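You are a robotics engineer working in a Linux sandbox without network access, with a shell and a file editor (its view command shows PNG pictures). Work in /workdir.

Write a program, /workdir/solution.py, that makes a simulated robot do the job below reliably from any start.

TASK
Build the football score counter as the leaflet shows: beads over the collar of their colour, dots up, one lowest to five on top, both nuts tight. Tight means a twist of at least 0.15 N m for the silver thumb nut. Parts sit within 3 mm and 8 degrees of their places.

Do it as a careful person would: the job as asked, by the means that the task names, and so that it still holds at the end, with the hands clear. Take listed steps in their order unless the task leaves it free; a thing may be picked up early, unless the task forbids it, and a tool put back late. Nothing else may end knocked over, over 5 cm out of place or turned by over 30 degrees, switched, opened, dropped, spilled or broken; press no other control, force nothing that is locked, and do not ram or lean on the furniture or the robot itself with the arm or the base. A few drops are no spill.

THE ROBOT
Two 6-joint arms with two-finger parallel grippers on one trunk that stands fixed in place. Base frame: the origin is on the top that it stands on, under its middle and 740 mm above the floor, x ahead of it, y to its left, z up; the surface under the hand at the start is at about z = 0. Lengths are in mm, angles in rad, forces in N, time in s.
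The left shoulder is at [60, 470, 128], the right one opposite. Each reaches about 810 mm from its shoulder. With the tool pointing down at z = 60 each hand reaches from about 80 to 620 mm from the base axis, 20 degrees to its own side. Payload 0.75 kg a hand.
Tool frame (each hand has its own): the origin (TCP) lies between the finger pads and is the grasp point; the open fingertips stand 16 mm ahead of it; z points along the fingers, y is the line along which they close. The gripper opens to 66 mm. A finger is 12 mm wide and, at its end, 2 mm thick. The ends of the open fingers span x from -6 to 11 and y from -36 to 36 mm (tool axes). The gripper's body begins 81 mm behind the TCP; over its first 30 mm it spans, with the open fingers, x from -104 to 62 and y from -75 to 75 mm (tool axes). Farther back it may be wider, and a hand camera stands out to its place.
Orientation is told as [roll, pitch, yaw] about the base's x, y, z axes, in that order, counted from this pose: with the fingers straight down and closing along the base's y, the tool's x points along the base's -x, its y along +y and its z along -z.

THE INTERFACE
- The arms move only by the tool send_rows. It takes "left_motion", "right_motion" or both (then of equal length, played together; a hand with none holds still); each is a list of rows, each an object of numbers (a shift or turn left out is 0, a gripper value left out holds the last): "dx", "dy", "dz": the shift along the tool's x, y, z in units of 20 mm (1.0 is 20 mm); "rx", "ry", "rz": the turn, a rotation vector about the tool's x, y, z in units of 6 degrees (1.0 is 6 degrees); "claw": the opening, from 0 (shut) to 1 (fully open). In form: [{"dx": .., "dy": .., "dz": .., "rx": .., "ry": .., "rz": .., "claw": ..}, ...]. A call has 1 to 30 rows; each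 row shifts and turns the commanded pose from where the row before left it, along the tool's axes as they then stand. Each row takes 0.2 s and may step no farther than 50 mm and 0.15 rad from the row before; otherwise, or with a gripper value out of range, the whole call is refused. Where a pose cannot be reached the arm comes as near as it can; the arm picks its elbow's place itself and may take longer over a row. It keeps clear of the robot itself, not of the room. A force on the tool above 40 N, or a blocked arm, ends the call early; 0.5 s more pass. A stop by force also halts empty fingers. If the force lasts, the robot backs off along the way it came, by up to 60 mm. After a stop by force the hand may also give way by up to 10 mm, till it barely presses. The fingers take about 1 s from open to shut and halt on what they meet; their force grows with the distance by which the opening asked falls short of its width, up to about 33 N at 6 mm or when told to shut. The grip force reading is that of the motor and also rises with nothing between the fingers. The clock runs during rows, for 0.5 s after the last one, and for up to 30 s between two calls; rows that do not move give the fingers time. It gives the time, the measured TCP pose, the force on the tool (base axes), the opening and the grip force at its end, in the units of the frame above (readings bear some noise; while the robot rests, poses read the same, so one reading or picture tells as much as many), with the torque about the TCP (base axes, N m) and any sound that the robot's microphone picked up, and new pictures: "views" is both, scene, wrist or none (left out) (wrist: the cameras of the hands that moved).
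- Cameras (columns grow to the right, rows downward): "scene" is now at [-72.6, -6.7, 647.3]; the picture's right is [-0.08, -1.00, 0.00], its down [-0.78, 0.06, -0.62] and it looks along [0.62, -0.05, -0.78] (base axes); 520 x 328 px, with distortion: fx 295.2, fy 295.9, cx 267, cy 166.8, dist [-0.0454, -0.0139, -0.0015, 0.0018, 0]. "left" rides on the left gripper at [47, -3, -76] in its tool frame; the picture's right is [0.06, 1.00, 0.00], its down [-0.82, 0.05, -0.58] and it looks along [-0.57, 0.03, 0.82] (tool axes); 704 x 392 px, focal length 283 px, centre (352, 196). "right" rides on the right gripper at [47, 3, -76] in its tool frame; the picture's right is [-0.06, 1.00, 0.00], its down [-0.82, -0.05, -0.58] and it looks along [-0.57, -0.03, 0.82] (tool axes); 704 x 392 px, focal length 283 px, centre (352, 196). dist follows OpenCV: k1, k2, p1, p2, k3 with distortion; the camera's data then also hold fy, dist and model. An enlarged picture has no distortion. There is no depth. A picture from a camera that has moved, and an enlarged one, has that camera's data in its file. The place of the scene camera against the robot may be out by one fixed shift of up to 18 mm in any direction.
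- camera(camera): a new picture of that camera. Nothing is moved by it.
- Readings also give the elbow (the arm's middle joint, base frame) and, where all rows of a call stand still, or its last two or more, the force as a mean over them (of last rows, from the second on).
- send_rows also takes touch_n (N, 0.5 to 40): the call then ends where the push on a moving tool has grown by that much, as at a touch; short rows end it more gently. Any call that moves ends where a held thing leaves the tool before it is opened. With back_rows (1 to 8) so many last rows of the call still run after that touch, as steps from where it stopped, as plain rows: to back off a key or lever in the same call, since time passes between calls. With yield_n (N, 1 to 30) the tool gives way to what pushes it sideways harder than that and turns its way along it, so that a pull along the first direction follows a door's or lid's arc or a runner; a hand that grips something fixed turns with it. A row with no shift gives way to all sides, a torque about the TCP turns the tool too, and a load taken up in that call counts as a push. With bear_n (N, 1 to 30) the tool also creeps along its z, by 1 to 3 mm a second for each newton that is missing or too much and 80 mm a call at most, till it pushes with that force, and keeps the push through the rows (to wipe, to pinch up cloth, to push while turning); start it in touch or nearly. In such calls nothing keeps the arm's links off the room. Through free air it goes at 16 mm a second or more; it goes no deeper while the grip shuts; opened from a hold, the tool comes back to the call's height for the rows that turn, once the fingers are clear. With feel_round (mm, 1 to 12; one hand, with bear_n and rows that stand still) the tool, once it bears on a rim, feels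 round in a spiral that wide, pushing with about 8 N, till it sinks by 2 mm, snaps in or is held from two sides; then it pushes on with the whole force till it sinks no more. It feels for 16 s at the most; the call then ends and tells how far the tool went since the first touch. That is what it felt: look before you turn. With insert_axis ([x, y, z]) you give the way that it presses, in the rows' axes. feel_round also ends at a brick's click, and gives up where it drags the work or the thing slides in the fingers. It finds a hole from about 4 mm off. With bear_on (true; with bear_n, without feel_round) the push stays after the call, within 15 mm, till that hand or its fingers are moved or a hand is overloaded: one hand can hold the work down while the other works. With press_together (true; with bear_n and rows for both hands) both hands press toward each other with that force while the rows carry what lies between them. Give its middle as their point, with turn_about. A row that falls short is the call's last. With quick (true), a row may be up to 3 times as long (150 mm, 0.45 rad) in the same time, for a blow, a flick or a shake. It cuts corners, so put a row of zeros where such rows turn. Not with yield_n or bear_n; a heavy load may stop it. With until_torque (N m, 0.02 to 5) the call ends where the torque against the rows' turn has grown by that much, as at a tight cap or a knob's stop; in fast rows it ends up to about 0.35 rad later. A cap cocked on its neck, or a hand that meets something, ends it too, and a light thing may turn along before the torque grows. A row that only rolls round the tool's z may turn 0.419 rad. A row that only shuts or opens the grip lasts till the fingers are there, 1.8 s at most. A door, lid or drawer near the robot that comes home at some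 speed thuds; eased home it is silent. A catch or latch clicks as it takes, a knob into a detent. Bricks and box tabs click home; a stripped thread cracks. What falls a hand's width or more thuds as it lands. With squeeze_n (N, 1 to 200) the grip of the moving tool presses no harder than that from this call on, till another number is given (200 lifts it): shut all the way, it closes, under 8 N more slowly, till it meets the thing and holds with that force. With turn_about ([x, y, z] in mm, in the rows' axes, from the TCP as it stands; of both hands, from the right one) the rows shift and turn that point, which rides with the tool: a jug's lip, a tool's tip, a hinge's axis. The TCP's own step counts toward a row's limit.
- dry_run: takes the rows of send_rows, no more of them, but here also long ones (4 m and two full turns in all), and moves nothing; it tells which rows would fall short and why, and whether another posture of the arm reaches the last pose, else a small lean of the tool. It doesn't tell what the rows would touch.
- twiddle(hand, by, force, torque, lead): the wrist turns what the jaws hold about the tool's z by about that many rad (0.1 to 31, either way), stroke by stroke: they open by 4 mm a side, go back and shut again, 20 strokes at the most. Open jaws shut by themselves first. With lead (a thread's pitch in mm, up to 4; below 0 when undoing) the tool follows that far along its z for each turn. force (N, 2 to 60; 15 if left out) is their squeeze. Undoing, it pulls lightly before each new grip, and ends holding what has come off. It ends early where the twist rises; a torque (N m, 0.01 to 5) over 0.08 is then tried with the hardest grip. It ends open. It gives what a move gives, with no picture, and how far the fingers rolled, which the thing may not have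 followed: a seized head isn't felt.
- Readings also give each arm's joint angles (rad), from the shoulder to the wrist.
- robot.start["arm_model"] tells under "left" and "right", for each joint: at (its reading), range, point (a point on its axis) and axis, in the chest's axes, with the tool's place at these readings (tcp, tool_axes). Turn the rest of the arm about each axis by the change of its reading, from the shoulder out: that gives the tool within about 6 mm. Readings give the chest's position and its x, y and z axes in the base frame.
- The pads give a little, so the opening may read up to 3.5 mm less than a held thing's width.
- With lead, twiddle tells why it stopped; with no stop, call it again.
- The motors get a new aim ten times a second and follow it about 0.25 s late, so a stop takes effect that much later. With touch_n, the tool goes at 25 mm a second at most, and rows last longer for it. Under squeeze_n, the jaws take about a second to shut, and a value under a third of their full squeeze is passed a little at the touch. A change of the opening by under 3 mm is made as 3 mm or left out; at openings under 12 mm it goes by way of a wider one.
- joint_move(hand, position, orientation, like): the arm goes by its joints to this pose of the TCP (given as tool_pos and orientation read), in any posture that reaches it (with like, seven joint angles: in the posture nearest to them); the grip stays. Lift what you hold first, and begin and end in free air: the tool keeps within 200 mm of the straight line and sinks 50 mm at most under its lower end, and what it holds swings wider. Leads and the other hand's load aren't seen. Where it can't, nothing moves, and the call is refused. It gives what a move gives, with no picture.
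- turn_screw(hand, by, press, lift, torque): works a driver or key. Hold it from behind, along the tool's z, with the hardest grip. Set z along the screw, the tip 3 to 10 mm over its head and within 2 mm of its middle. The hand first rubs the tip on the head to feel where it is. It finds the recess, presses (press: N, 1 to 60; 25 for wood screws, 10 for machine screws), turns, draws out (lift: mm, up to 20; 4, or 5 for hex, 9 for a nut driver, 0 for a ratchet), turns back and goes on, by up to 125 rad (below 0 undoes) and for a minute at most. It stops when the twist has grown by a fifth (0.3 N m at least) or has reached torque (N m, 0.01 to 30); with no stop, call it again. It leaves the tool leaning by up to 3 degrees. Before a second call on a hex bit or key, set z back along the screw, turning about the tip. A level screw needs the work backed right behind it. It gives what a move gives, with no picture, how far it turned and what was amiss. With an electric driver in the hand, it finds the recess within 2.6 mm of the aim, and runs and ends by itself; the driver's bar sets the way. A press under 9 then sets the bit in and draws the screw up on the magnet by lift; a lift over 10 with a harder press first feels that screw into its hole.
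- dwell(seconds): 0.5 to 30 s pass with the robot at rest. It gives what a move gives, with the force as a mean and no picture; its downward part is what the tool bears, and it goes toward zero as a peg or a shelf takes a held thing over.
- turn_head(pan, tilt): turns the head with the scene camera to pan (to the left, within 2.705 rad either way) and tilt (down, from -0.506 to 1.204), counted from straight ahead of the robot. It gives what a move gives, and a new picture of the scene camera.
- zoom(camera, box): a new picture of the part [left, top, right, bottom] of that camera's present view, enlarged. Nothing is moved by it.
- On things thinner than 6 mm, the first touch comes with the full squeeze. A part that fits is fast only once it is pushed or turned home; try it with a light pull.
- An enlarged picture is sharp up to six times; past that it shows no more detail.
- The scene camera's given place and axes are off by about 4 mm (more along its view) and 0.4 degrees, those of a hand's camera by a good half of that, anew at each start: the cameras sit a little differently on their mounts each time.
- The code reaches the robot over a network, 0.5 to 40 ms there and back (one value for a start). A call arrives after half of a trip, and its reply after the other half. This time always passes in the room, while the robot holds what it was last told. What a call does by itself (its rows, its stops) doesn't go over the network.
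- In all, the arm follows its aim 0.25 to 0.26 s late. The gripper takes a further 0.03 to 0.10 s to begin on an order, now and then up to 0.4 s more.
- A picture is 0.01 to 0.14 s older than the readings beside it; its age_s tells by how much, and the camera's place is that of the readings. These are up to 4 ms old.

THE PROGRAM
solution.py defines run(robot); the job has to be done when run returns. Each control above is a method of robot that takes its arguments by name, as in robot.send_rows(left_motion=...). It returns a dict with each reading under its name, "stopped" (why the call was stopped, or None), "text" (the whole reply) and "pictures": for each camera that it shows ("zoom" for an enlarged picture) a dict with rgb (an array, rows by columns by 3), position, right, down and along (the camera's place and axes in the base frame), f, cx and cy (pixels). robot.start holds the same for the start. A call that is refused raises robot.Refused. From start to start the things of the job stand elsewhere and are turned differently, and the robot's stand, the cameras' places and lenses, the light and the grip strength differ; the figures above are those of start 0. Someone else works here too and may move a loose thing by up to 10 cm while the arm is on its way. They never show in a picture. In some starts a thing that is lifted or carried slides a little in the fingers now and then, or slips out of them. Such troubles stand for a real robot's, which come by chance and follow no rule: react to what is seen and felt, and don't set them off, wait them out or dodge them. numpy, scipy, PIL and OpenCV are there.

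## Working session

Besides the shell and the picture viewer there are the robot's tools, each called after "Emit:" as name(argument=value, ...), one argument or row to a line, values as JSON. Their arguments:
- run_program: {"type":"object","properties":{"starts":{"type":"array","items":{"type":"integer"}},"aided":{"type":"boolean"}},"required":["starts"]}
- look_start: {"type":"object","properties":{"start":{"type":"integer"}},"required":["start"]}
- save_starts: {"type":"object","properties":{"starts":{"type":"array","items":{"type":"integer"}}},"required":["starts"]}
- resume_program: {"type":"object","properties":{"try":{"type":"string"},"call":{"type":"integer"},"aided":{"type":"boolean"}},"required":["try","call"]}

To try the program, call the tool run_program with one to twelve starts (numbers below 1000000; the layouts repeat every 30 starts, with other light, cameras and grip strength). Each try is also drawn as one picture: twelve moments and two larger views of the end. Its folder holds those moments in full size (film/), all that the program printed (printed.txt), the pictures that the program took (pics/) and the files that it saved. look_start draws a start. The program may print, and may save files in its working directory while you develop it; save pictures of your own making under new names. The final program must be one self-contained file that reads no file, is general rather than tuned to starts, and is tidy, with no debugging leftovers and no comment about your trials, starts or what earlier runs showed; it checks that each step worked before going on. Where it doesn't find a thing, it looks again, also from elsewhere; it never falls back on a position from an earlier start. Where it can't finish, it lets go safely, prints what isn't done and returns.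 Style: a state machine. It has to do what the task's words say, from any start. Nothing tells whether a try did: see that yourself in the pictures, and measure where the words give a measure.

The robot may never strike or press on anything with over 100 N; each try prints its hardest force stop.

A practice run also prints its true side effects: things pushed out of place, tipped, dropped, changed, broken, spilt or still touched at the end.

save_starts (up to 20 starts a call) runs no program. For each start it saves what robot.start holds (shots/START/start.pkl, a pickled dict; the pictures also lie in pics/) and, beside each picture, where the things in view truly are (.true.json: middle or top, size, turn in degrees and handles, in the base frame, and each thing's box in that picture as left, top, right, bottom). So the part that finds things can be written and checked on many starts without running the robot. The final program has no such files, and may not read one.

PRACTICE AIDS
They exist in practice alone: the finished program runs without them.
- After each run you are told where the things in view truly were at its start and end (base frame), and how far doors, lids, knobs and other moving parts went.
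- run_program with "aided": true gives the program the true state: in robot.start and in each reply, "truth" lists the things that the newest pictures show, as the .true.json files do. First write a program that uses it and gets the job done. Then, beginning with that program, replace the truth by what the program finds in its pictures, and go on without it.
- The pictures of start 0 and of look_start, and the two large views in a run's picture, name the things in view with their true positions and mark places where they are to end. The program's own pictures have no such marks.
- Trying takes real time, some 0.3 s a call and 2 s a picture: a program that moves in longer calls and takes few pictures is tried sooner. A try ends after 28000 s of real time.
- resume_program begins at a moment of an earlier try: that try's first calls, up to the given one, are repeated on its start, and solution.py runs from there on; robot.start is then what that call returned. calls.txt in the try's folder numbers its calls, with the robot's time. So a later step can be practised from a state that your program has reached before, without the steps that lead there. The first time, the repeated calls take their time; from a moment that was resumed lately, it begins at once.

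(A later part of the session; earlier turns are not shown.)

```bash
cd /workdir && cat src/i_plans.py
```

```text
# ---------------------------------------------------------------- the room

CLUTTER_HEIGHT = 42.0


class Room:
    """What is known of the table: the counter as far as it is built, the part wanted next, and all else."""

    def __init__(self, arms):
        self.arms, self.in_way, self.foot, self.part = arms, arms, None, None
        self.stacks, self.barred, self.nuts = dict.fromkeys(RODS, 0), False, []
        self.boards, self.leaflet, self.bare = [], [], {}
        self.wish = None    # an arm, and a point of the foot that it has to reach
        self.clutter = [post((300, 0), 300, 0, ROD_TOP)]
        self.mounts = [post((0, 0), 60, 0, 100)] + [post(arm.linkage.shoulder, radius, 0, height) for arm in arms
                                                    for radius, height in ((70, 170), (125, 22))]
        self.body = self.mounts + [post((0, 0), 60, 100, 450)]

    def later(self):
        """The room as a later step finds it, with the idle arm out of the way."""
        room = copy.copy(self)
        room.in_way = []
        return room

    def rod(self, colour, height=0.0):
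        return apply(self.foot, RODS[colour] + UP * height)

    def pile(self, colour):
        return PILE_BASE + self.stacks[colour] * BEAD_HEIGHT

    def foot_shape(self, eye, tips=True):
        return foot_shape(eye, self.stacks, self.barred, self.nuts, tips)

    def base(self):
        return box_between(self.foot, np.r_[-FOOT_HALF, 0], np.r_[FOOT_HALF, FOOT_HEIGHT])

    def uprights(self):
        """The counter without its base."""
        blocks = [post(self.rod(colour), radius, FOOT_HEIGHT, top) for colour in RODS for radius, top in
                  ((ROD_RADIUS, ROD_TOP), (COLLAR_RADIUS, COLLAR_TOP), (BEAD_RADIUS, self.pile(colour)))]
        if self.barred:
            blocks.append(Block(self.foot @ pose(None, UP * (BAR_TOP - BAR_HALF[2])), BAR_HALF))
        return blocks + [post(self.rod(colour), NUT_RADIUS, BAR_TOP, BAR_TOP + NUT_HEIGHT) for colour in self.nuts]

    def counter(self):
        return [] if self.foot is None else [self.base()] + self.uprights()

    def things(self, arm):
        """All that an arm keeps clear of, but for the boards and the wanted part."""
        other = [block for a in self.in_way if a is not arm for block in arm_blocks(a)]
        return self.body + other + self.leaflet + self.clutter + self.counter()

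    def blocks(self, arm):
        return self.things(arm) + self.boards + ([self.part.block()] if self.part else [])

    def take_in(self, view):
        """Notes the boards, the leaflet, all that lies about, and how much bare room each cell has round it."""
        self.boards, self.leaflet = view.boards(), view.leaflet() or self.leaflet
        known = view.behind(self.counter() + self.leaflet + ([self.part.block()] if self.part else []), 6)
        self.clutter = [Clutter(opened(view.foreign & ~known, 4.5), CLUTTER_HEIGHT)]
        taken = view.behind(self.counter() + [board for board in self.boards if board.pose[2, 3] >= BOARD_TOP])
        self.bare = {level: depth_in(~opened(~mask, 3) & ~taken)
                     for mask, level in ((view.cloth, 0.0), (view.wood, BOARD_TOP))}

    def open_to(self, view, kind, heaps):
        """The cells of a view in which a loose part of this kind can be told from what else is there.
        The corners of large things look much like nuts, so these count only with `heaps`."""
        fixed = self.uprights() + self.leaflet + self.mounts + [self.base()] * (kind not in RODS)
        free = view.table & view.seen & ~view.behind(fixed, 3)
        if kind == "nut" and not heaps:
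            free &= depth_in(~large(opened((view.foreign | view.coloured) & free, 3), 5000)) > 6
        return free

    def rest(self, part, eye):
        """Slides a part along the line of sight, which tells little of distance, till it rests on something."""
        slides = np.arange(-45, 15, 0.5)[:, None] * unit(part.centre - eye)
        points = (apply(part.pose, part.points()) + slides[:, None]).reshape(-1, 3)
        gaps = [Block(b.pose, b.half - [3, 3, 0]).distance(points) for b in self.boards + [self.base()]]
        touching = np.min(gaps + [points[:, 2]], 0).reshape(len(slides), -1).min(1) <= 0
        if touching.any():
            part.pose = shifted(part.pose, slides[touching.argmax()])


# ---------------------------------------------------------------- plans for the hands

HOVER, LIFT = 55.0, 45.0
SPARE = 14.0    # by so much the fingers open wider than a part
DEPTH = 9.0    # so far ahead of the TCP a part is held
UPRIGHT_REACH = 514.0    # so far from its shoulder a hand can stand upright over a rod
TRAILER_LENGTH = 92.0    # the foot follows a rod that is drawn along like a trailer of this length

Grasp = collections.namedtuple("Grasp", "cost arm hold tool")
Fitting = collections.namedtuple("Fitting", "cost colour tool lowest")
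Shift = collections.namedtuple("Shift", "cost arm colour tool by")


def cheapest(plans):
    """The plan that costs least, or None if none can be done."""
    return min((plan for plan in plans if plan and np.isfinite(plan.cost)), key=lambda plan: plan.cost, default=None)


def plain_hold(part, lean=0.0, rise=0.0, along=0.0):
    """The part's pose between the fingers: the tool leans about the line along which they close,
    and grips by `rise` above the part's waist and by `along` off its middle."""
    turn = spin(1, lean) @ TOOL_DOWN
    waist = (NUT_HEIGHT / 2 + NUT_NECK) / 2 * (part.kind == "nut")
    return pose(turn, UP * DEPTH - turn @ [along, 0, waist + rise])


def round_about(where, hold, count=24):
    """The tool's poses that have a held thing at `where`, turned about its own axis in so many steps."""
    spins = np.tile(np.eye(4), (count, 1, 1))
    spins[:, :3, :3] = spin(2, np.arange(count) * 2 * np.pi / count)
    return where @ spins @ inv(hold)


def moved(tools, by):
    tools = np.array(tools)
    tools[..., :3, 3] += by
    return tools


def backed(tools, by):
    return moved(tools, -by * tools[..., :3, 2])


def strain(arm, postures):
    """A cost of postures that grows near the joints' limits and near postures that have failed."""
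    spare = np.minimum(postures - arm.linkage.limits[0], arm.linkage.limits[1] - postures)
    cost = (12 * (0.35 - spare).clip(0)).sum(-1) + 0.6 * np.abs(postures[..., 3]) + 0.5 * np.abs(postures[..., 5])
    return cost + sum(25 * (1 - np.linalg.norm(postures - q, axis=-1) / 0.6).clip(0) for q in arm.failed)


def grasp_costs(room, arm, tools, opening, lift=LIFT):
    """The cost of coming to each of these poses with open fingers; infinite where it cannot be done."""
    way = [backed(tools, by) for by in (0, 12, 30, HOVER)] + [moved(tools, lift * UP)]
    postures = arm.linkage.posture(np.stack(way, 1))
    costs = np.where(arm.linkage.allows(postures, 0.02).all(1), strain(arm, postures[:, 0]), np.inf)
    for blocks, floor, stages, least, ample in ((room.boards, 0.0, 1, 1.5, 4), (room.things(arm), -FAR, 5, 2, 12)):
        rows = np.flatnonzero(np.isfinite(costs))
        if len(rows):
            free = clearance(arm, postures[rows, :stages], blocks, opening, floor=floor, laden=False)
            free = free.reshape(len(rows), -1).min(1)
            costs[rows] += np.where(free < least, np.inf, 1.5 * (ample - free).clip(0))
    return costs


def grasps(room, part, arms, leans=range(-168, 169, 12)):
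    """For each arm and lean the best way to take a part, the cheapest first."""
    where, found = part.pose, []
    if part.round:
        where = pose(swing(UP, where[:3, 2]) @ spin(2, np.arctan2(where[1, 2], where[0, 2])), part.centre)
    elif part.on_edge:
        where = where @ pose(spin(0, -np.sign(where[2, 1]) * np.pi / 2))
    places = np.array(list(itertools.product((0, 2, 4, 6.5), (0,) if part.round else (0, 16, -16, 32, -32))))
    for arm, lean in itertools.product(arms, leans):
        holds = [plain_hold(part, lean * RAD, rise * np.sign(where[2, 2]), along) for rise, along in places]
        tools = np.concatenate([round_about(where, hold, 24 if part.round else 2) for hold in holds])
        costs = np.repeat(np.abs(places) @ [1.5, 0.5], len(tools) // len(places))
        costs += 6 * np.abs(tools[:, 2, 1]) + 0.1 * abs(lean)
        steep = tools[:, 2, 2] < -np.cos(58 * RAD)
        if steep.any():
            tools, costs = tools[steep], costs[steep] + grasp_costs(room, arm, tools[steep], part.width + SPARE)
            found.append(Grasp(costs.min(), arm, inv(tools[costs.argmin()]) @ part.pose, tools[costs.argmin()]))
    return sorted((grasp for grasp in found if np.isfinite(grasp.cost)), key=lambda grasp: grasp.cost)


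def seat(room, part, colour, bottom):
    """The pose of a part that is on its rod, or for the bar on both, with its underside at this height."""
    return room.foot @ pose(None, (RODS[colour] if part.round else 0) + UP * (bottom + part.half[2]))


def final_level(room, part):
    return {"bar": SHOULDER, "nut": BAR_TOP}.get(part.kind) or room.pile(part.kind)


def roll_range(room, arm, tool, opening=44):
    """The first and the last angle of the longest free roll of a hand that stands at this pose."""
    postures = np.tile(arm.linkage.posture(tool), (27, 1))
    postures[:, 5] = np.linspace(-2.6, 2.6, 27)
    free = clearance(arm, postures, room.body + room.leaflet, opening, 16, laden=False) > 12
    free &= arm.linkage.allows(postures)
    runs = [list(run) for fine, run in itertools.groupby(range(27), free.__getitem__) if fine]
    return postures[max(runs, key=len, default=[0]), 5][[0, -1]]


def fitting_on(room, arm, part, colour, hold, near=None):
    """The best pose of the tool that has a held part just over a rod, and how low its underside can go."""
    tools = round_about(seat(room, part, colour, ROD_TOP), hold, 24 if part.round else 2)
    end = final_level(room, part)
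    levels = np.r_[ROD_TOP + 14, np.linspace(ROD_TOP, end, int((ROD_TOP - end) / 6) + 2)]
    postures = arm.linkage.posture(np.stack([moved(tools, UP * (level - ROD_TOP)) for level in levels], 1))
    fine = np.logical_and.accumulate(arm.linkage.allows(postures, 0.02), 1)
    free = np.zeros(fine.shape)
    if fine.any():
        free[fine] = clearance(arm, postures[fine], room.things(arm), part.width + 8, laden=False)
    lowest = levels[(np.logical_and.accumulate(free >= 3.5, 1).sum(1) - 1).clip(0)]
    costs = strain(arm, postures[:, 1]) + 0.5 * (15 - free[:, :2].min(1)).clip(0)
    costs += 0.15 * (lowest - end) + 2 * (lowest - end - 70).clip(0)
    if near is not None:
        costs += 10 * np.linalg.norm(postures[:, 1] - near, axis=1)
    if part.kind == "nut":
        first, last = roll_range(room, arm, tools[0])
        costs += 4 * np.abs(postures[:, 1, 5] - first - 0.3) + 3 * (first - last) + 16 if last - first > 1.5 else np.inf
        costs += 0.03 * norm(room.rod(colour) - arm.linkage.shoulder)
    costs[lowest > max(end, SHOULDER - 2 * BEAD_HEIGHT) + 1e-6] = np.inf
    return Fitting(costs.min(), colour, tools[costs.argmin()], lowest[costs.argmin()])


def next_rods(room):
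    """The rods that the next nut may go on. The foot may turn along with that nut,
    which must not take the other rod out of reach."""
    risks = {colour: overreach(room, room.foot @ pose(None, rod) @ pose(spin(2, -0.35)) @ pose(None, -rod))
             for colour, rod in RODS.items() if colour not in room.nuts}
    return [colour for colour, risk in risks.items() if risk <= max(0, min(risks.values()))]


def best_fitting(room, arm, part, hold):
    """How a part that is held so is best put on, or None. A nut must be in line with the hand."""
    if part.kind == "nut":
        colours = next_rods(room) * bool(angle(hold[:3, 2], -UP) < 8 * RAD)
    else:
        colours = [part.kind] * bool(part.dots) if part.round else ["red"] * (not part.on_edge)
    return cheapest(fitting_on(room, arm, part, colour, hold) for colour in colours)


def direct_grasp(room, part, options):
    """The best of these grasps from which the part can be put on, or None."""
    best = None
    for grasp in options:
        if best and grasp.cost > best.cost:
            break
        fitting = best_fitting(room, grasp.arm, part, grasp.hold)
        if fitting:
            best = cheapest([best, grasp._replace(cost=grasp.cost + fitting.cost)])
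    return best


def able_arms(room, kind):
    """The arms that can put a part of this kind on, if they hold it well."""
    part = Part(kind, None, 1)
    holds = [plain_hold(part, lean * RAD) for lean in (0, 24, -24, 36, -36, 12, -12)]
    return [arm for arm in room.arms if any(best_fitting(room.later(), arm, part, hold) for hold in holds)]


def layings(room, arm, part, hold, able):
    """Poses of the tool at which to let go of a held part on bare spots near the arms `able`, the best first.
    Upright is best; a nut also stands aslant, and round parts lie on their sides.
    A bar that stood on edge is leant over so far that it lies down flat."""
    turns = np.array([pose(spin(2, yaw * RAD) @ spin(0, roll * RAD) @ spin(1, pitch * RAD) @ TOOL_DOWN)
                      for roll in ((-38, 38) if part.on_edge else (0,))
                      for yaw in range(0, 360, 20) for pitch in range(-56, 57, 8)])
    held = turns @ hold
    tilts = (np.arcsin(np.abs(held[:, 2, 0])) if part.on_edge else np.arccos(held[:, 2, 2].clip(-1, 1))) / RAD
    costs = np.select([tilts < 24, (np.abs(tilts - 48) < 12) & (part.kind == "nut"), np.abs(tilts - 91) < 17],
                      [0.7 * tilts, 45, 70 + np.abs(tilts - 88)], 200 + tilts)
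    keep = costs < costs.min() + 60
    turns, held, tilts, costs = turns[keep], held[keep], tilts[keep], costs[keep]
    bodies = part.points() @ np.swapaxes(held[:, :3, :3], 1, 2)
    reach = {a: np.linalg.norm((TABLE - a.linkage.shoulder)[..., :2], axis=2) for a in room.arms}
    awkward = 0.1 * (np.maximum(reach[arm], np.min([reach[a] for a in able], 0)) - 500).clip(0)
    awkward += 0.15 * (np.abs(TABLE[..., :2] - [275, 0]) - [95, 280]).clip(0).sum(-1)
    found = []
    for level, bare in room.bare.items():
        score = (bare > 25) * (20 + 0.4 * bare.clip(max=52) - awkward - 0.02 * np.abs(TABLE[..., 1]))
        for spot in peaks(score, 1, 55, 8) + peaks((bare > 25) * (20 - awkward), 1, 20, 12 * (arm not in able)):
            spot = spot * [1, 1, 0] + UP * (level + 1.5)
            tools = moved(turns, spot - held[:, :3, 3] - UP * bodies[..., 2:].min(1))
            margins = at_points(bare, spot + bodies).min(1)
            total = costs + at_points(awkward, spot) + np.where(margins < 6, np.inf, 0.3 * (36 - margins).clip(0))
            total[margins >= 6] += grasp_costs(room, arm, tools[margins >= 6], part.width + SPARE)
            for _ in range((1 if tilts[total.argmin()] < 24 else 3) if part.round else 6):
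                k = total.argmin()
                found.append(Grasp(total[k], arm, hold, tools[k]))
                total[np.linalg.norm(tools[:, :3, 0] - tools[k, :3, 0], axis=1) < 0.6] = np.inf
    return sorted((laying for laying in found if np.isfinite(laying.cost)), key=lambda laying: laying.cost)


def relay_grasp(room, part, options):
    """The best of these grasps for laying the part down anew, or None."""
    able, best = able_arms(room, part.kind) or room.arms, None
    for grasp in sorted((g._replace(cost=g.cost + 50 * (g.arm not in able)) for g in options), key=lambda g: g.cost):
        if best and grasp.cost > best.cost:
            break
        for laying in layings(room, grasp.arm, part, grasp.hold, able)[:1]:
            best = cheapest([best, grasp._replace(cost=grasp.cost + laying.cost)])
    return best


def best_laying(room, arm, part, hold):
    """Where to lay down a held part so that an arm that is able to put it on can best take it, or None.
    Also tells whether it can be put on straight from there."""
    able, best, onward = able_arms(room, part.kind) or room.arms, None, {}
    for laying in layings(room, arm, part, hold, able)[:30 if part.round and arm in able else 150]:
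        if part.on_edge:
            return laying, True
        if best and laying.cost + 20 > best.cost:
            break
        lying = Part(part.kind, laying.tool @ hold, 1)
        if lying.tilt < 24 * RAD:
            flat = swing(lying.pose[:3, 2], UP) @ lying.pose[:3, :3]
            lying.pose = pose(flat, lying.centre)
            lying.pose[2, 3] = apply(laying.tool @ hold, lying.points())[:, 2].min() - 1.5 + lying.half[2]
        options = grasps(room.later(), lying, able, range(-72, 73, 12))
        direct = direct_grasp(room.later(), lying, options)
        far = 0.2 * min(norm(lying.centre - a.linkage.shoulder) for a in able)
        cost = laying.cost + (direct.cost if direct else 60 + options[0].cost if options else 60 + far)
        best, onward[cost] = cheapest([best, laying._replace(cost=cost)]), bool(direct)
    return best, bool(best) and onward[best.cost]


def beyond_reach(arm, point, foot):
    """By how much a point of a foot, or of each of several, lies beyond where this hand can stand upright."""
    x, y = np.moveaxis(foot[..., :2, 3] + foot[..., :2, :3] @ point - arm.linkage.shoulder[:2], -1, 0)
    swivel = np.abs(np.arctan2(y, x)) - SWIVEL + 0.06
    return np.maximum(np.hypot(x, y) - UPRIGHT_REACH, swivel * np.hypot(x, y))


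def overreach(room, foot):
    """By how much a rod lies beyond where a hand can turn its nut, or the wished point beyond the wished hand."""
    beyond = [np.min([beyond_reach(arm, rod, foot) for arm in room.arms], 0) for rod in RODS.values()]
    return np.max(beyond + ([beyond_reach(*room.wish, foot)] if room.wish else []), 0)


def can_finish(room):
    """Whether the bar and the nuts can be put on where the foot stands."""
    nut = Part("nut", None)
    return bool(room.barred or able_arms(room, "bar")) and all(
        cheapest(fitting_on(room.later(), arm, nut, colour, plain_hold(nut)) for arm in room.arms)
        for colour in RODS if colour not in room.nuts)


def dragged(foot, colour, by):
    """The foot's pose after one of its rods has been drawn along; it swings in behind like a trailer."""
    rod = foot[:3, :3] @ RODS[colour]
    askew = np.arctan2(np.cross(by, rod)[2], by @ rod)
    turn = spin(2, 2 * np.arctan(np.tan(askew / 2) * np.exp(-norm(by[:2]) / TRAILER_LENGTH)) - askew)
    return pose(turn @ foot[:3, :3], foot[:3, 3] + rod + by * [1, 1, 0] - turn @ rod)


def drags(room):
    """Pairs of a rod and a step of it that slide the foot freely to within reach, the slightest first."""
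    tried = [(colour, length * way) for colour in RODS for length in range(16, 150, 6) for way in around(36)]
    feet = np.array([dragged(room.foot, *drag) for drag in tried])
    rim, blocks = footprint(12)[1] + 4 * UP, room.body + room.leaflet + room.clutter + room.boards

    def free(foot):
        return np.min([block.distance(apply(foot, rim)) for block in blocks], 0)

    costs = np.array([norm(gap(room.foot, foot) * [1, 1, 0, 0, 0, 95]) for foot in feet])
    beyond = overreach(room, feet)
    costs += np.where(beyond > -4, np.inf, 2 * (beyond + 10).clip(0))
    now, found = free(room.foot), []
    for k in np.argsort(costs)[:np.isfinite(costs).sum()]:
        colour, by = tried[k]
        if len(found) < 40 and all(np.all(free(dragged(room.foot, colour, share * by)) >= np.minimum(now - 1, 6))
                                   for share in (1, 0.75, 0.5, 0.25)):
            found.append((costs[k] + (16 - free(feet[k]).min()).clip(0), k))
    return [tried[k] for _, k in sorted(found)]


def best_shift(room):
    """How to bring the foot within reach by one of its rods, or None."""
    for colour, by in drags(room)[:16]:
        after, plans = copy.copy(room), []
        after.foot = dragged(room.foot, colour, by)
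        for arm in room.arms if can_finish(after) else ():
            heights = np.arange(SHOULDER - 18, room.pile(colour) + 14, -25)
            holds = [pose(spin(1, lean * RAD) @ TOOL_DOWN, 2 * UP) for lean in (0, 20, -20, 40, -40, 60, -60, 85, -85)]
            tools = np.concatenate([round_about(pose(None, room.rod(colour, z)), hold)
                                    for z in heights for hold in holds])
            costs = 0.06 * tools[:, 2, 3] + 4 * tools[:, 2, 2] + grasp_costs(room, arm, tools, 36, 6)
            costs += grasp_costs(after, arm, moved(tools, by), 36, 6)
            plans.append(Shift(costs.min(), arm, colour, tools[costs.argmin()], by))
        if cheapest(plans):
            return cheapest(plans)
    return None


def sight_postures(room, arm, colours, near):
    """Postures close to `near`, the best first, from which the camera sees the ends of these rods past the hand."""
    start = arm.linkage.tool(near)
    tip = np.mean([room.rod(colour, ROD_TOP) for colour in colours], 0)
    ahead = unit(np.cross(start[:3, 1], -UP) * [1, 1, 0])
    side = np.cross(ahead, UP)
    leant = [pose(rot(lean * RAD * side), tip) @ pose(None, -tip) @ start for lean in (-20, 0, 20)]
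    shifts = np.array(list(itertools.product((0, 15, 30, 45, 65), (-45, -25, 0, 25, 45), (12, 30, 55))))
    postures = arm.linkage.posture([moved(tool, shift) for tool in leant for shift in shifts @ [-ahead, side, UP]])
    postures = postures[arm.linkage.allows(postures, 0.02)]
    picture = Picture(arm.robot.start["pictures"][arm.name])
    arm.cover(picture)
    arm.cover(picture, part=True)
    marks = np.array([[room.rod(colour, z) + 6 * out for z in (SHOULDER - 10, SHOULDER, ROD_TOP) for out in around(6)]
                      for colour in colours])
    corners = apply(room.foot, [(x, y, FOOT_HEIGHT) for x in (-55, 0, 55) for y in (-38, 38)])
    costs = []
    for q, tool in zip(postures, arm.linkage.tool(postures)):
        picture.pose = tool @ arm.mount()
        ends, base = picture.shows(picture.project(marks), 12).mean(1), picture.shows(picture.project(corners)).mean()
        costs.append(6 * norm(q - near) - 10 * ends.max() - 4 * ends.mean() - 1.5 * base)
    postures = postures[np.argsort(costs)[:30]]
    return postures[clearance(arm, postures, room.blocks(arm)) >= 8] if len(postures) else postures
```

```bash
cd /workdir && cat src/j_skills.py src/e_room.py; cat build.py; cat dev/drop.py
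```

```text
# ---------------------------------------------------------------- looks and moves that the job is made of

SEATED_BAR, SEATED_NUT = BAR_TOP - BAR_HALF[2] + 0.6, BAR_TOP + NUT_HEIGHT / 2 + 0.6
TIGHT = 0.32    # the twist that is read, of which the wrist's friction takes a little


def park(room, arm):
    """Takes an arm aside, out of the scene camera's view of the table."""
    goal = arm.linkage.posture(pose(TOOL_DOWN, [280, 430 * np.sign(arm.linkage.shoulder[1]), 250]))
    if np.abs(goal - arm.posture).max() > 0.08:
        travel(arm, goal, room.blocks(arm))


def rise(room, arm, height=ROD_TOP + 30):
    """Lifts the hand straight up, as far toward this height as it is free to go."""
    tools = moved(np.tile(arm.tool, (12, 1, 1)), np.linspace(0, height - arm.tool[2, 3], 12)[:, None] * UP)
    postures = arm.linkage.posture(tools)
    free = clearance(arm, postures, room.things(arm), pitch=16)
    count = np.logical_and.accumulate(arm.linkage.allows(postures, 0.05) & (free >= min(free[0] - 1, 15))).sum()
    if count and tools[count - 1, 2, 3] > arm.tool[2, 3] + 20:
        arm.glide(tools[count - 1], 130)


def search(room, view, look, wanted, passed, heaps):
    """The wanted part as a view and enlarged pictures show it, else a bead whose dots do not show, else None."""
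    guesses = view.guesses(wanted.kind, room.open_to(view, wanted.kind, heaps))
    if wanted.kind == "nut":
        sides = [np.sign(arm.linkage.shoulder[1]) for arm in able_arms(room, "nut")]
        guesses[:2] = sorted(guesses[:2], key=lambda guess: np.sign(guess[1, 3]) not in sides)
    else:
        on_edge = [] if wanted.round else [guess @ pose(spin(0, np.pi / 2)) for guess in guesses]
        guesses += on_edge + [seat(room, wanted, wanted.kind, SHOULDER + 8)]
    likely = []
    for guess in guesses:
        part, on_table = Part(wanted.kind, guess), guess[2, 3] < SHOULDER
        picture = look(guess[:3, 3], 60 if part.round else 150)
        picture.hidden |= picture.behind(room.uprights() * bool(on_table), 1)
        quality = part.locate(picture, guess, 16, {"nut": np.pi, "bar": 0.6}.get(part.kind, 1.6))
        log("  seen", part.kind, part.dots, part.centre, "tilt", part.tilt / RAD, "q", quality)  # DEV
        if quality > 0.5 and part.dots in (0, wanted.dots):
            if on_table:
                room.rest(part, picture.eye)
            if sum(norm((part.centre - place)[:2]) < 15 for place in passed) > 1:
                continue
            if part.dots or (quality > 0.6 and not wanted.dots):
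                return part
            likely.append((quality, part))
    return max(likely, key=lambda found: found[0], default=(0, None))[1]


def straightened(part):
    """Sets a round part upright where it seems to lean so little that it must lie flat."""
    if part.round and part.tilt < 9 * RAD:
        part.pose = pose(swing(part.pose[:3, 2], UP) @ part.pose[:3, :3], part.centre)


def look_closely(arm, part, reach):
    """Finds a part near the hand anew. Tells whether it is there."""
    guess, dots = part.pose, part.dots
    picture = arm.look(part.centre, 45 + 2 * reach) if part.round else arm.look()
    quality = part.locate(picture, guess, reach, 0.45)
    log("  close", part, "by", part.centre - guess[:3, 3], "tilt", part.tilt / RAD, "turned", angle(part.pose[:3, 2], guess[:3, 2]) / RAD, "q", quality)  # DEV
    if quality < GOOD_FIT:
        part.pose, part.dots = guess, dots
    return quality >= GOOD_FIT


def regauge(arm):
    """Measures how the part sits in the fingers."""
    part, before = arm.part, arm.hold
    part.pose = arm.tool @ before
    if not (arm.holds(part) and (look_closely(arm, part, 7) or look_closely(arm, part, 18))):
        raise Trouble(f"{part} is not in the fingers as it should be")
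    arm.hold = inv(arm.tool) @ part.pose
    if part.kind == "nut" and angle(arm.hold[:3, 2], before[:3, 2]) < 3.5 * RAD:
        arm.hold[:3, :3] = before[:3, :3]
    log("  hold", arm.hold[:3, 3], "axis", arm.hold[:3, 2] / RAD, "open", arm.opening, "force", arm.read("grasp_force"))  # DEV


def sight_foot(room, picture, colours, least):
    """Corrects the foot's place by a picture of the hand's camera, so that the ends of these rods come out right.
    Tells whether at least such a share of their edges was found."""
    fit = fit_foot(picture, room.foot_shape, room.foot, [4, 4, 1, 0.004, 0.004, 0.04])
    tip = np.mean([RODS[colour] for colour in colours], 0) + ROD_TOP * UP
    log("  foot by", apply(fit.pose, tip) - apply(room.foot, tip), gap(room.foot, fit.pose)[5] / RAD, np.array([fit.found(g) for g in ("tip", "rod", "box", "collar")]).T.ravel())  # DEV
    if fit.found("tip")[0] < least or fit.quality() < 0.4:
        return False
    level = standing(0, 0, yaw_of(fit.pose))
    room.foot = shifted(level, (apply(fit.pose, tip) - apply(level, tip)) * [1, 1, 0])
    return True


def next_bead_shows(room, picture, foot, colour):
    """Whether a rod carries one bead more than is known; None where that bead would not stand out."""
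    seen = copy.copy(room)
    seen.foot = foot
    bead = post(seen.rod(colour), BEAD_RADIUS - 1.5, seen.pile(colour), seen.pile(colour) + BEAD_HEIGHT - 1)
    nearest = min(RODS, key=lambda c: norm(seen.rod(c) - picture.eye))
    blocks = [block for block in seen.uprights() if nearest != colour or block.half[0] == ROD_RADIUS
              or norm((block.pose[:3, 3] - seen.rod(colour))[:2]) < 1]
    shown = colour_mask(picture, colour)[picture.behind([bead]) & ~picture.behind(blocks, 1.0)]
    log("  rim", colour, room.stacks[colour] + 1, len(shown), shown.mean() if len(shown) else None)  # DEV
    return bool(shown.mean() > 0.25) if len(shown) > 15 else None


def seat_error(head, part, where):
    """How far above its seat `where` the scene camera sees a part; infinite if it is not on the rods."""
    picture = head.look(where[:3, 3], 60 if part.round else 150)
    quality = part.locate(picture, where, 9, 0.3)
    (_, height), *_ = np.linalg.lstsq(np.c_[part.centre - picture.eye, -UP], where[:3, 3] - picture.eye, rcond=None)
    aside = norm(np.cross(unit(part.centre - picture.eye), where[:3, 3] + height * UP - picture.eye))
    log("  seat", part, "height", height, "aside", aside, "tilt", part.tilt / RAD, "q", quality)  # DEV
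    return height if quality > 0.42 and aside < 4 and part.tilt < (12 if part.round else 4) * RAD else np.inf


def underside(arm):
    return (arm.tool @ arm.hold)[2, 3] - arm.part.half[2]


def grip_nut(room, arm, colour, nut, angle_wanted, squeeze):
    """Lets go of a nut that is on its rod, rolls to this angle of the wrist, and takes it anew."""
    arm.synced = False
    arm.let_go(42)
    arm.roll(angle_wanted - arm.posture[5], 0.4)
    arm.way_out = moved(arm.tool, 25 * UP)
    found = look_closely(arm, nut, 6) or look_closely(arm, nut, 14)
    if not found or norm((nut.centre - room.rod(colour))[:2]) > 12:
        raise Trouble("the nut is not on its rod")
    room.foot = shifted(room.foot, (nut.centre - room.rod(colour)) * [1, 1, 0])
    nut.pose = pose(None, nut.centre)
    goal = nearest_turn(round_about(nut.pose, plain_hold(nut), 360), arm.tool)
    miss = gap(arm.tool, goal)
    if norm(miss[:2]) > 1.3 or abs(miss[2]) > 2.5 or norm(miss[3:]) > 1.5 * RAD:
        arm.settle(goal, DEPTH * UP, 1.0, 2.0, 3)
        arm.synced = False
    arm.grip(0, squeeze)
    log("  nut z", nut.centre[2], "miss", miss[:3], gap(arm.tool, goal)[:3], "open", arm.opening, "J6", arm.posture[5])  # DEV
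    if not arm.holds(nut):
        raise Trouble("the fingers have missed the nut")


def nearest_turn(tools, to):
    return tools[np.argmax((tools[:, :3, :3] * to[:3, :3]).sum((1, 2)))]


def twist_home(arm, press):
    """Bears down on a nut, which keeps the foot from turning along, and turns it bit by bit. Tells the twist."""
    arm.send(arm.linkage.posture([moved(arm.aim, -share * press * UP) for share in (0.25, 0.5, 0.75, 1)]))
    twists = [0.0, 0.0]
    for _ in range(22):
        arm.roll(0.04, 0.02)
        twists.append(float(arm.read("torque")[2]))
        if min(twists[-2:]) > TIGHT - 0.03 or twists[-1] > TIGHT + 0.08:
            break
    log("  twists", np.array(twists[2:]), "F", arm.read("wrist_force"))  # DEV
    return float(np.convolve(twists, [0.5, 0.5]).max())

# ---------------------------------------------------------------- obstacles and routes

# The hand behind its fingers, as boxes in the tool's frame: rail, its two ends, camera, motor, wrist.
HAND_BOXES = np.array([[(-30, -76, -110), (28, 76, -81)], [(-30, -76, -81), (28, -16, -64)],
                       [(-30, 16, -81), (28, 76, -64)], [(25, -15, -100), (64, 15, -68)],
                       [(-128, -26, -155), (-25, 26, -98)], [(-35, -40, -230), (35, 40, -110)]], float)
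LINK_RADIUS = 45.0
FAR = 30.0    # clearances are not told beyond this


class Block:
    """A box, or a cylinder along its own z, that the hands keep clear of."""

    def __init__(self, where, half, barrel=False):
        self.pose, self.half, self.barrel = where, np.asarray(half, float), barrel
        self.extent = np.abs(where[:3, :3]) @ self.half

    def distance(self, points):
        local = np.abs(self.pose[:3, :3].T @ (points - self.pose[:3, 3]).T)
        if self.barrel:
            return outside(np.stack([np.hypot(local[0], local[1]), local[2]]) - self.half[1:, None])
        return outside(local - self.half[:, None])

    def corners(self):
        level = around(24) if self.barrel else np.array([(1, 1, 0), (1, -1, 0), (-1, -1, 0), (-1, 1, 0)])
        return apply(self.pose, np.concatenate([level + UP, level - UP]) * self.half)


def outside(beyond):
    """Signed distances from a solid, given for each of its bounds how far the points lie beyond it."""
    return np.linalg.norm(beyond.clip(0), axis=0) + beyond.max(0).clip(max=0)


def box_between(frame, low, high):
    return Block(frame @ pose(None, np.add(low, high) / 2), np.subtract(high, low) / 2)


def post(place, radius, low, high):
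    return Block(pose(None, [place[0], place[1], (low + high) / 2]), [radius, radius, (high - low) / 2], True)


def box_points(low, high, pitch):
    """Points on the faces of a box."""
    grid = np.array(list(itertools.product(*[np.linspace(a, b, int((b - a) / pitch) + 2) for a, b in zip(low, high)])))
    return grid[np.any(np.isclose(grid, low) | np.isclose(grid, high), 1)]


@functools.lru_cache(64)
def hand_points(opening, pitch):
    finger = finger_points(opening, pitch * 0.7)
    return np.concatenate([finger, finger * [1, -1, 1]] + [box_points(*box, pitch) for box in HAND_BOXES])


def arm_blocks(arm):
    upper, fore, tool = arm.linkage.links(arm.posture)
    links = [Block(frame @ pose(None, [0, 0, length / 2]), [LINK_RADIUS, LINK_RADIUS, length / 2 + 30], True)
             for frame, length in ((upper, arm.linkage.upper), (fore, arm.linkage.fore))]
    fingers = [box_between(tool, (-w, -arm.opening / 2 - t, z - 26), (w, arm.opening / 2 + t, z))
               for w, t, z in ((13, 9, 16), (21, 16, -10), (28, 23, -36))]
    return links + fingers + [box_between(tool, *box) for box in HAND_BOXES]


def clearance(arm, postures, blocks, opening=None, pitch=9, floor=0.0, laden=True):
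    """For each posture, how near the hand, what it holds and the forearm come to the blocks or the table."""
    _, fore, tool = arm.linkage.links(np.reshape(postures, (-1, 6)))
    local = hand_points(round(arm.opening if opening is None else opening), pitch)
    if arm.part and laden:
        local = np.concatenate([local, apply(arm.hold, arm.part.points())])
    hand = tool[:, :3].astype(np.float32) @ np.c_[local, np.ones(len(local))].T.astype(np.float32)
    along = fore[:, :3, 2:3] * np.linspace(0, arm.linkage.fore, 11) + fore[:, :3, 3:]
    nearest = np.minimum(hand[:, 2].min(1) - floor, FAR).astype(float)
    for points, radius in ((hand, 0.0), (along, LINK_RADIUS)):
        low, high = points.min(2), points.max(2)
        for block in blocks:
            first, last = np.float32(block.pose[:3, 3] + np.outer((-1, 1), block.extent + FAR + radius))
            rows = np.flatnonzero(np.all((last > low) & (first < high), 1))
            some = points[rows]
            row, point = np.nonzero(np.all((some > first[:, None]) & (some < last[:, None]), 1))
            if len(row):
                np.minimum.at(nearest, rows[row], block.distance(some[row, :, point]) - radius)
    return nearest


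def stride(arm, a, b):
    """Roughly the way (mm) that the tool goes between two postures, and the angle that it turns by."""
    tools = arm.linkage.tool(np.linspace(a, b, 7))
    turns = Rotation.from_matrix(np.swapaxes(tools[:-1, :3, :3], 1, 2) @ tools[1:, :3, :3]).magnitude()
    return 6 * np.linalg.norm(np.diff(tools[:, :3, 3], axis=0), axis=1).max(), 6 * turns.max()


def find_route(arm, goal, blocks, margin, opening=None):
    """Postures between which the arm can go straight by its joints, from its own to `goal`."""
    ends = np.array([arm.posture, goal])
    end_tools = arm.linkage.tool(ends)
    end_room = clearance(arm, ends, blocks, opening, 16)

    def free(a, b):
        way, turn = stride(arm, a, b)
        postures = np.linspace(a, b, int((way + 130 * turn) / 14) + 2)
        off = np.linalg.norm(arm.linkage.tool(postures)[:, None, :3, 3] - end_tools[:, :3, 3], axis=2)
        needed = np.minimum(margin, (end_room - 2 - 0.15 * np.abs(end_room) + 0.15 * off).min(1))
        return all(np.all(clearance(arm, postures[k::4], blocks, opening, 16) >= needed[k::4])
                   for k in (2, 0, 1, 3) if k < len(postures))

    def length(a, b):
        return np.linalg.norm((a - b) * [450, 400, 300, 200, 200, 120], axis=-1)

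    if free(*ends):
        return [goal]
    dice = np.random.default_rng(0)
    for scatter in (15, 50, 110):
        stops = []
        for end, other, tool in zip(ends, ends[::-1], end_tools):
            inward = unit((arm.linkage.shoulder - tool[:3, 3]) * [1, 1, 0])
            shifts = [UP * rise + inward * back + dice.normal(0, scatter, 3) * [1, 1, 0.3]
                      for rise in (30, 70, 120, 170, 220) for back in (0, 0, 40, 90, 160)]
            tried = arm.linkage.posture([shifted(tool, shift) for shift in shifts])
            tried[:, 2] = tried[:, 2].clip(arm.linkage.limits[0, 2] + 0.05)
            tried[:, 3:] += dice.uniform(0, scatter / 110, (len(tried), 1)) * (other - tried)[:, 3:]
            tried = tried[arm.linkage.allows(tried) & (clearance(arm, tried, blocks, opening, 16) >= margin)]
            stops.append([end] + [q for q in tried if free(end, q)])
        pairs = sorted(itertools.product(*stops), key=lambda p: length(ends[0], p[0]) + length(*p) + length(p[1], goal))
        for a, b in pairs[1:120]:
            if free(a, b):
                return [q for q in (a, b) if min(length(q, ends)) > 0] + [goal]
    raise Blocked(f"the {arm.name} arm finds no free way")


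def plan_path(arm, goal, blocks, margin=20.0, opening=None):
    """The postures, one a row, that take the arm to `goal` along a free route."""
    path = [arm.posture]
    for stop in find_route(arm, goal, blocks, margin, opening):
        way, turn = stride(arm, path[-1], stop)
        rows = int(max(way / 36, turn / 0.115, np.abs(stop - path[-1]).max() / 0.16) + 3)
        path += list(path[-1] + eased(rows)[:, None] * (stop - path[-1]))
    return path[1:]


def travel(arm, goal, blocks, margin=20.0, opening=None, then=()):
    """Takes the arm to a posture, if the robot accepts the way there and on to the postures `then`."""
    arm.sync()
    path = plan_path(arm, goal, blocks, margin, opening)
    if not arm.accepts(path + list(then)):
        raise Blocked(f"the {arm.name} arm would meet the robot's body")
    stopped = arm.follow(path, claw=opening)
    if stopped:
        raise Trouble(f"the {arm.name} arm was stopped on its way: {stopped}")
"""usage: build.py [dev script ...]; with none, the final program (DEV lines stripped)"""
import glob,sys,re
text=''.join(open(f).read().rstrip('\n')+'\n\n' for f in sorted(glob.glob('/workdir/src/*.py'))).rstrip('\n')+'\n'
if len(sys.argv)>1:
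    for f in [a for a in sys.argv[1:] if a!='dev']: text+='\n\n'+open(f).read()
else:
    text=''.join(l for l in text.splitlines(True) if not l.rstrip().endswith('# DEV'))
compile(text,'solution.py','exec')
open('/workdir/solution.py','w').write(text); print(text.count('\n'),'lines')
import os, re
_K = int(re.search(r'start(\d+)', os.getcwd()).group(1)); _rng = np.random.default_rng(_K)
_todo = {('red', int(_rng.integers(1, 6))), ('blue', int(_rng.integers(1, 6))), ('bar', 0), ('nut', 0)}
_aim = Job.aim
def _drop_aim(self):
    arm, part = self.arm, self.arm.part
    key = (part.kind, part.dots)
    if key in _todo:
        _todo.discard(key)
        rise(self.room, arm, _rng.uniform(110, 217))
        goal = moved(arm.tool, _rng.uniform(0, .8) * (self.room.foot[:3, 3] - arm.tool[:3, 3]) * [1, 1, 0])
        q = arm.linkage.posture(goal)
        if arm.linkage.allows(q) and clearance(arm, q, self.room.blocks(arm))[0] > 15:
            with contextlib.suppress(Trouble): travel(arm, q, self.room.blocks(arm))
        at = (arm.tool @ arm.hold)[:3, 3]
        arm.grip(part.width + 12)
        raise Trouble('DROPPED at %s' % at.round())
    return _aim(self)
Job.aim = _drop_aim
```

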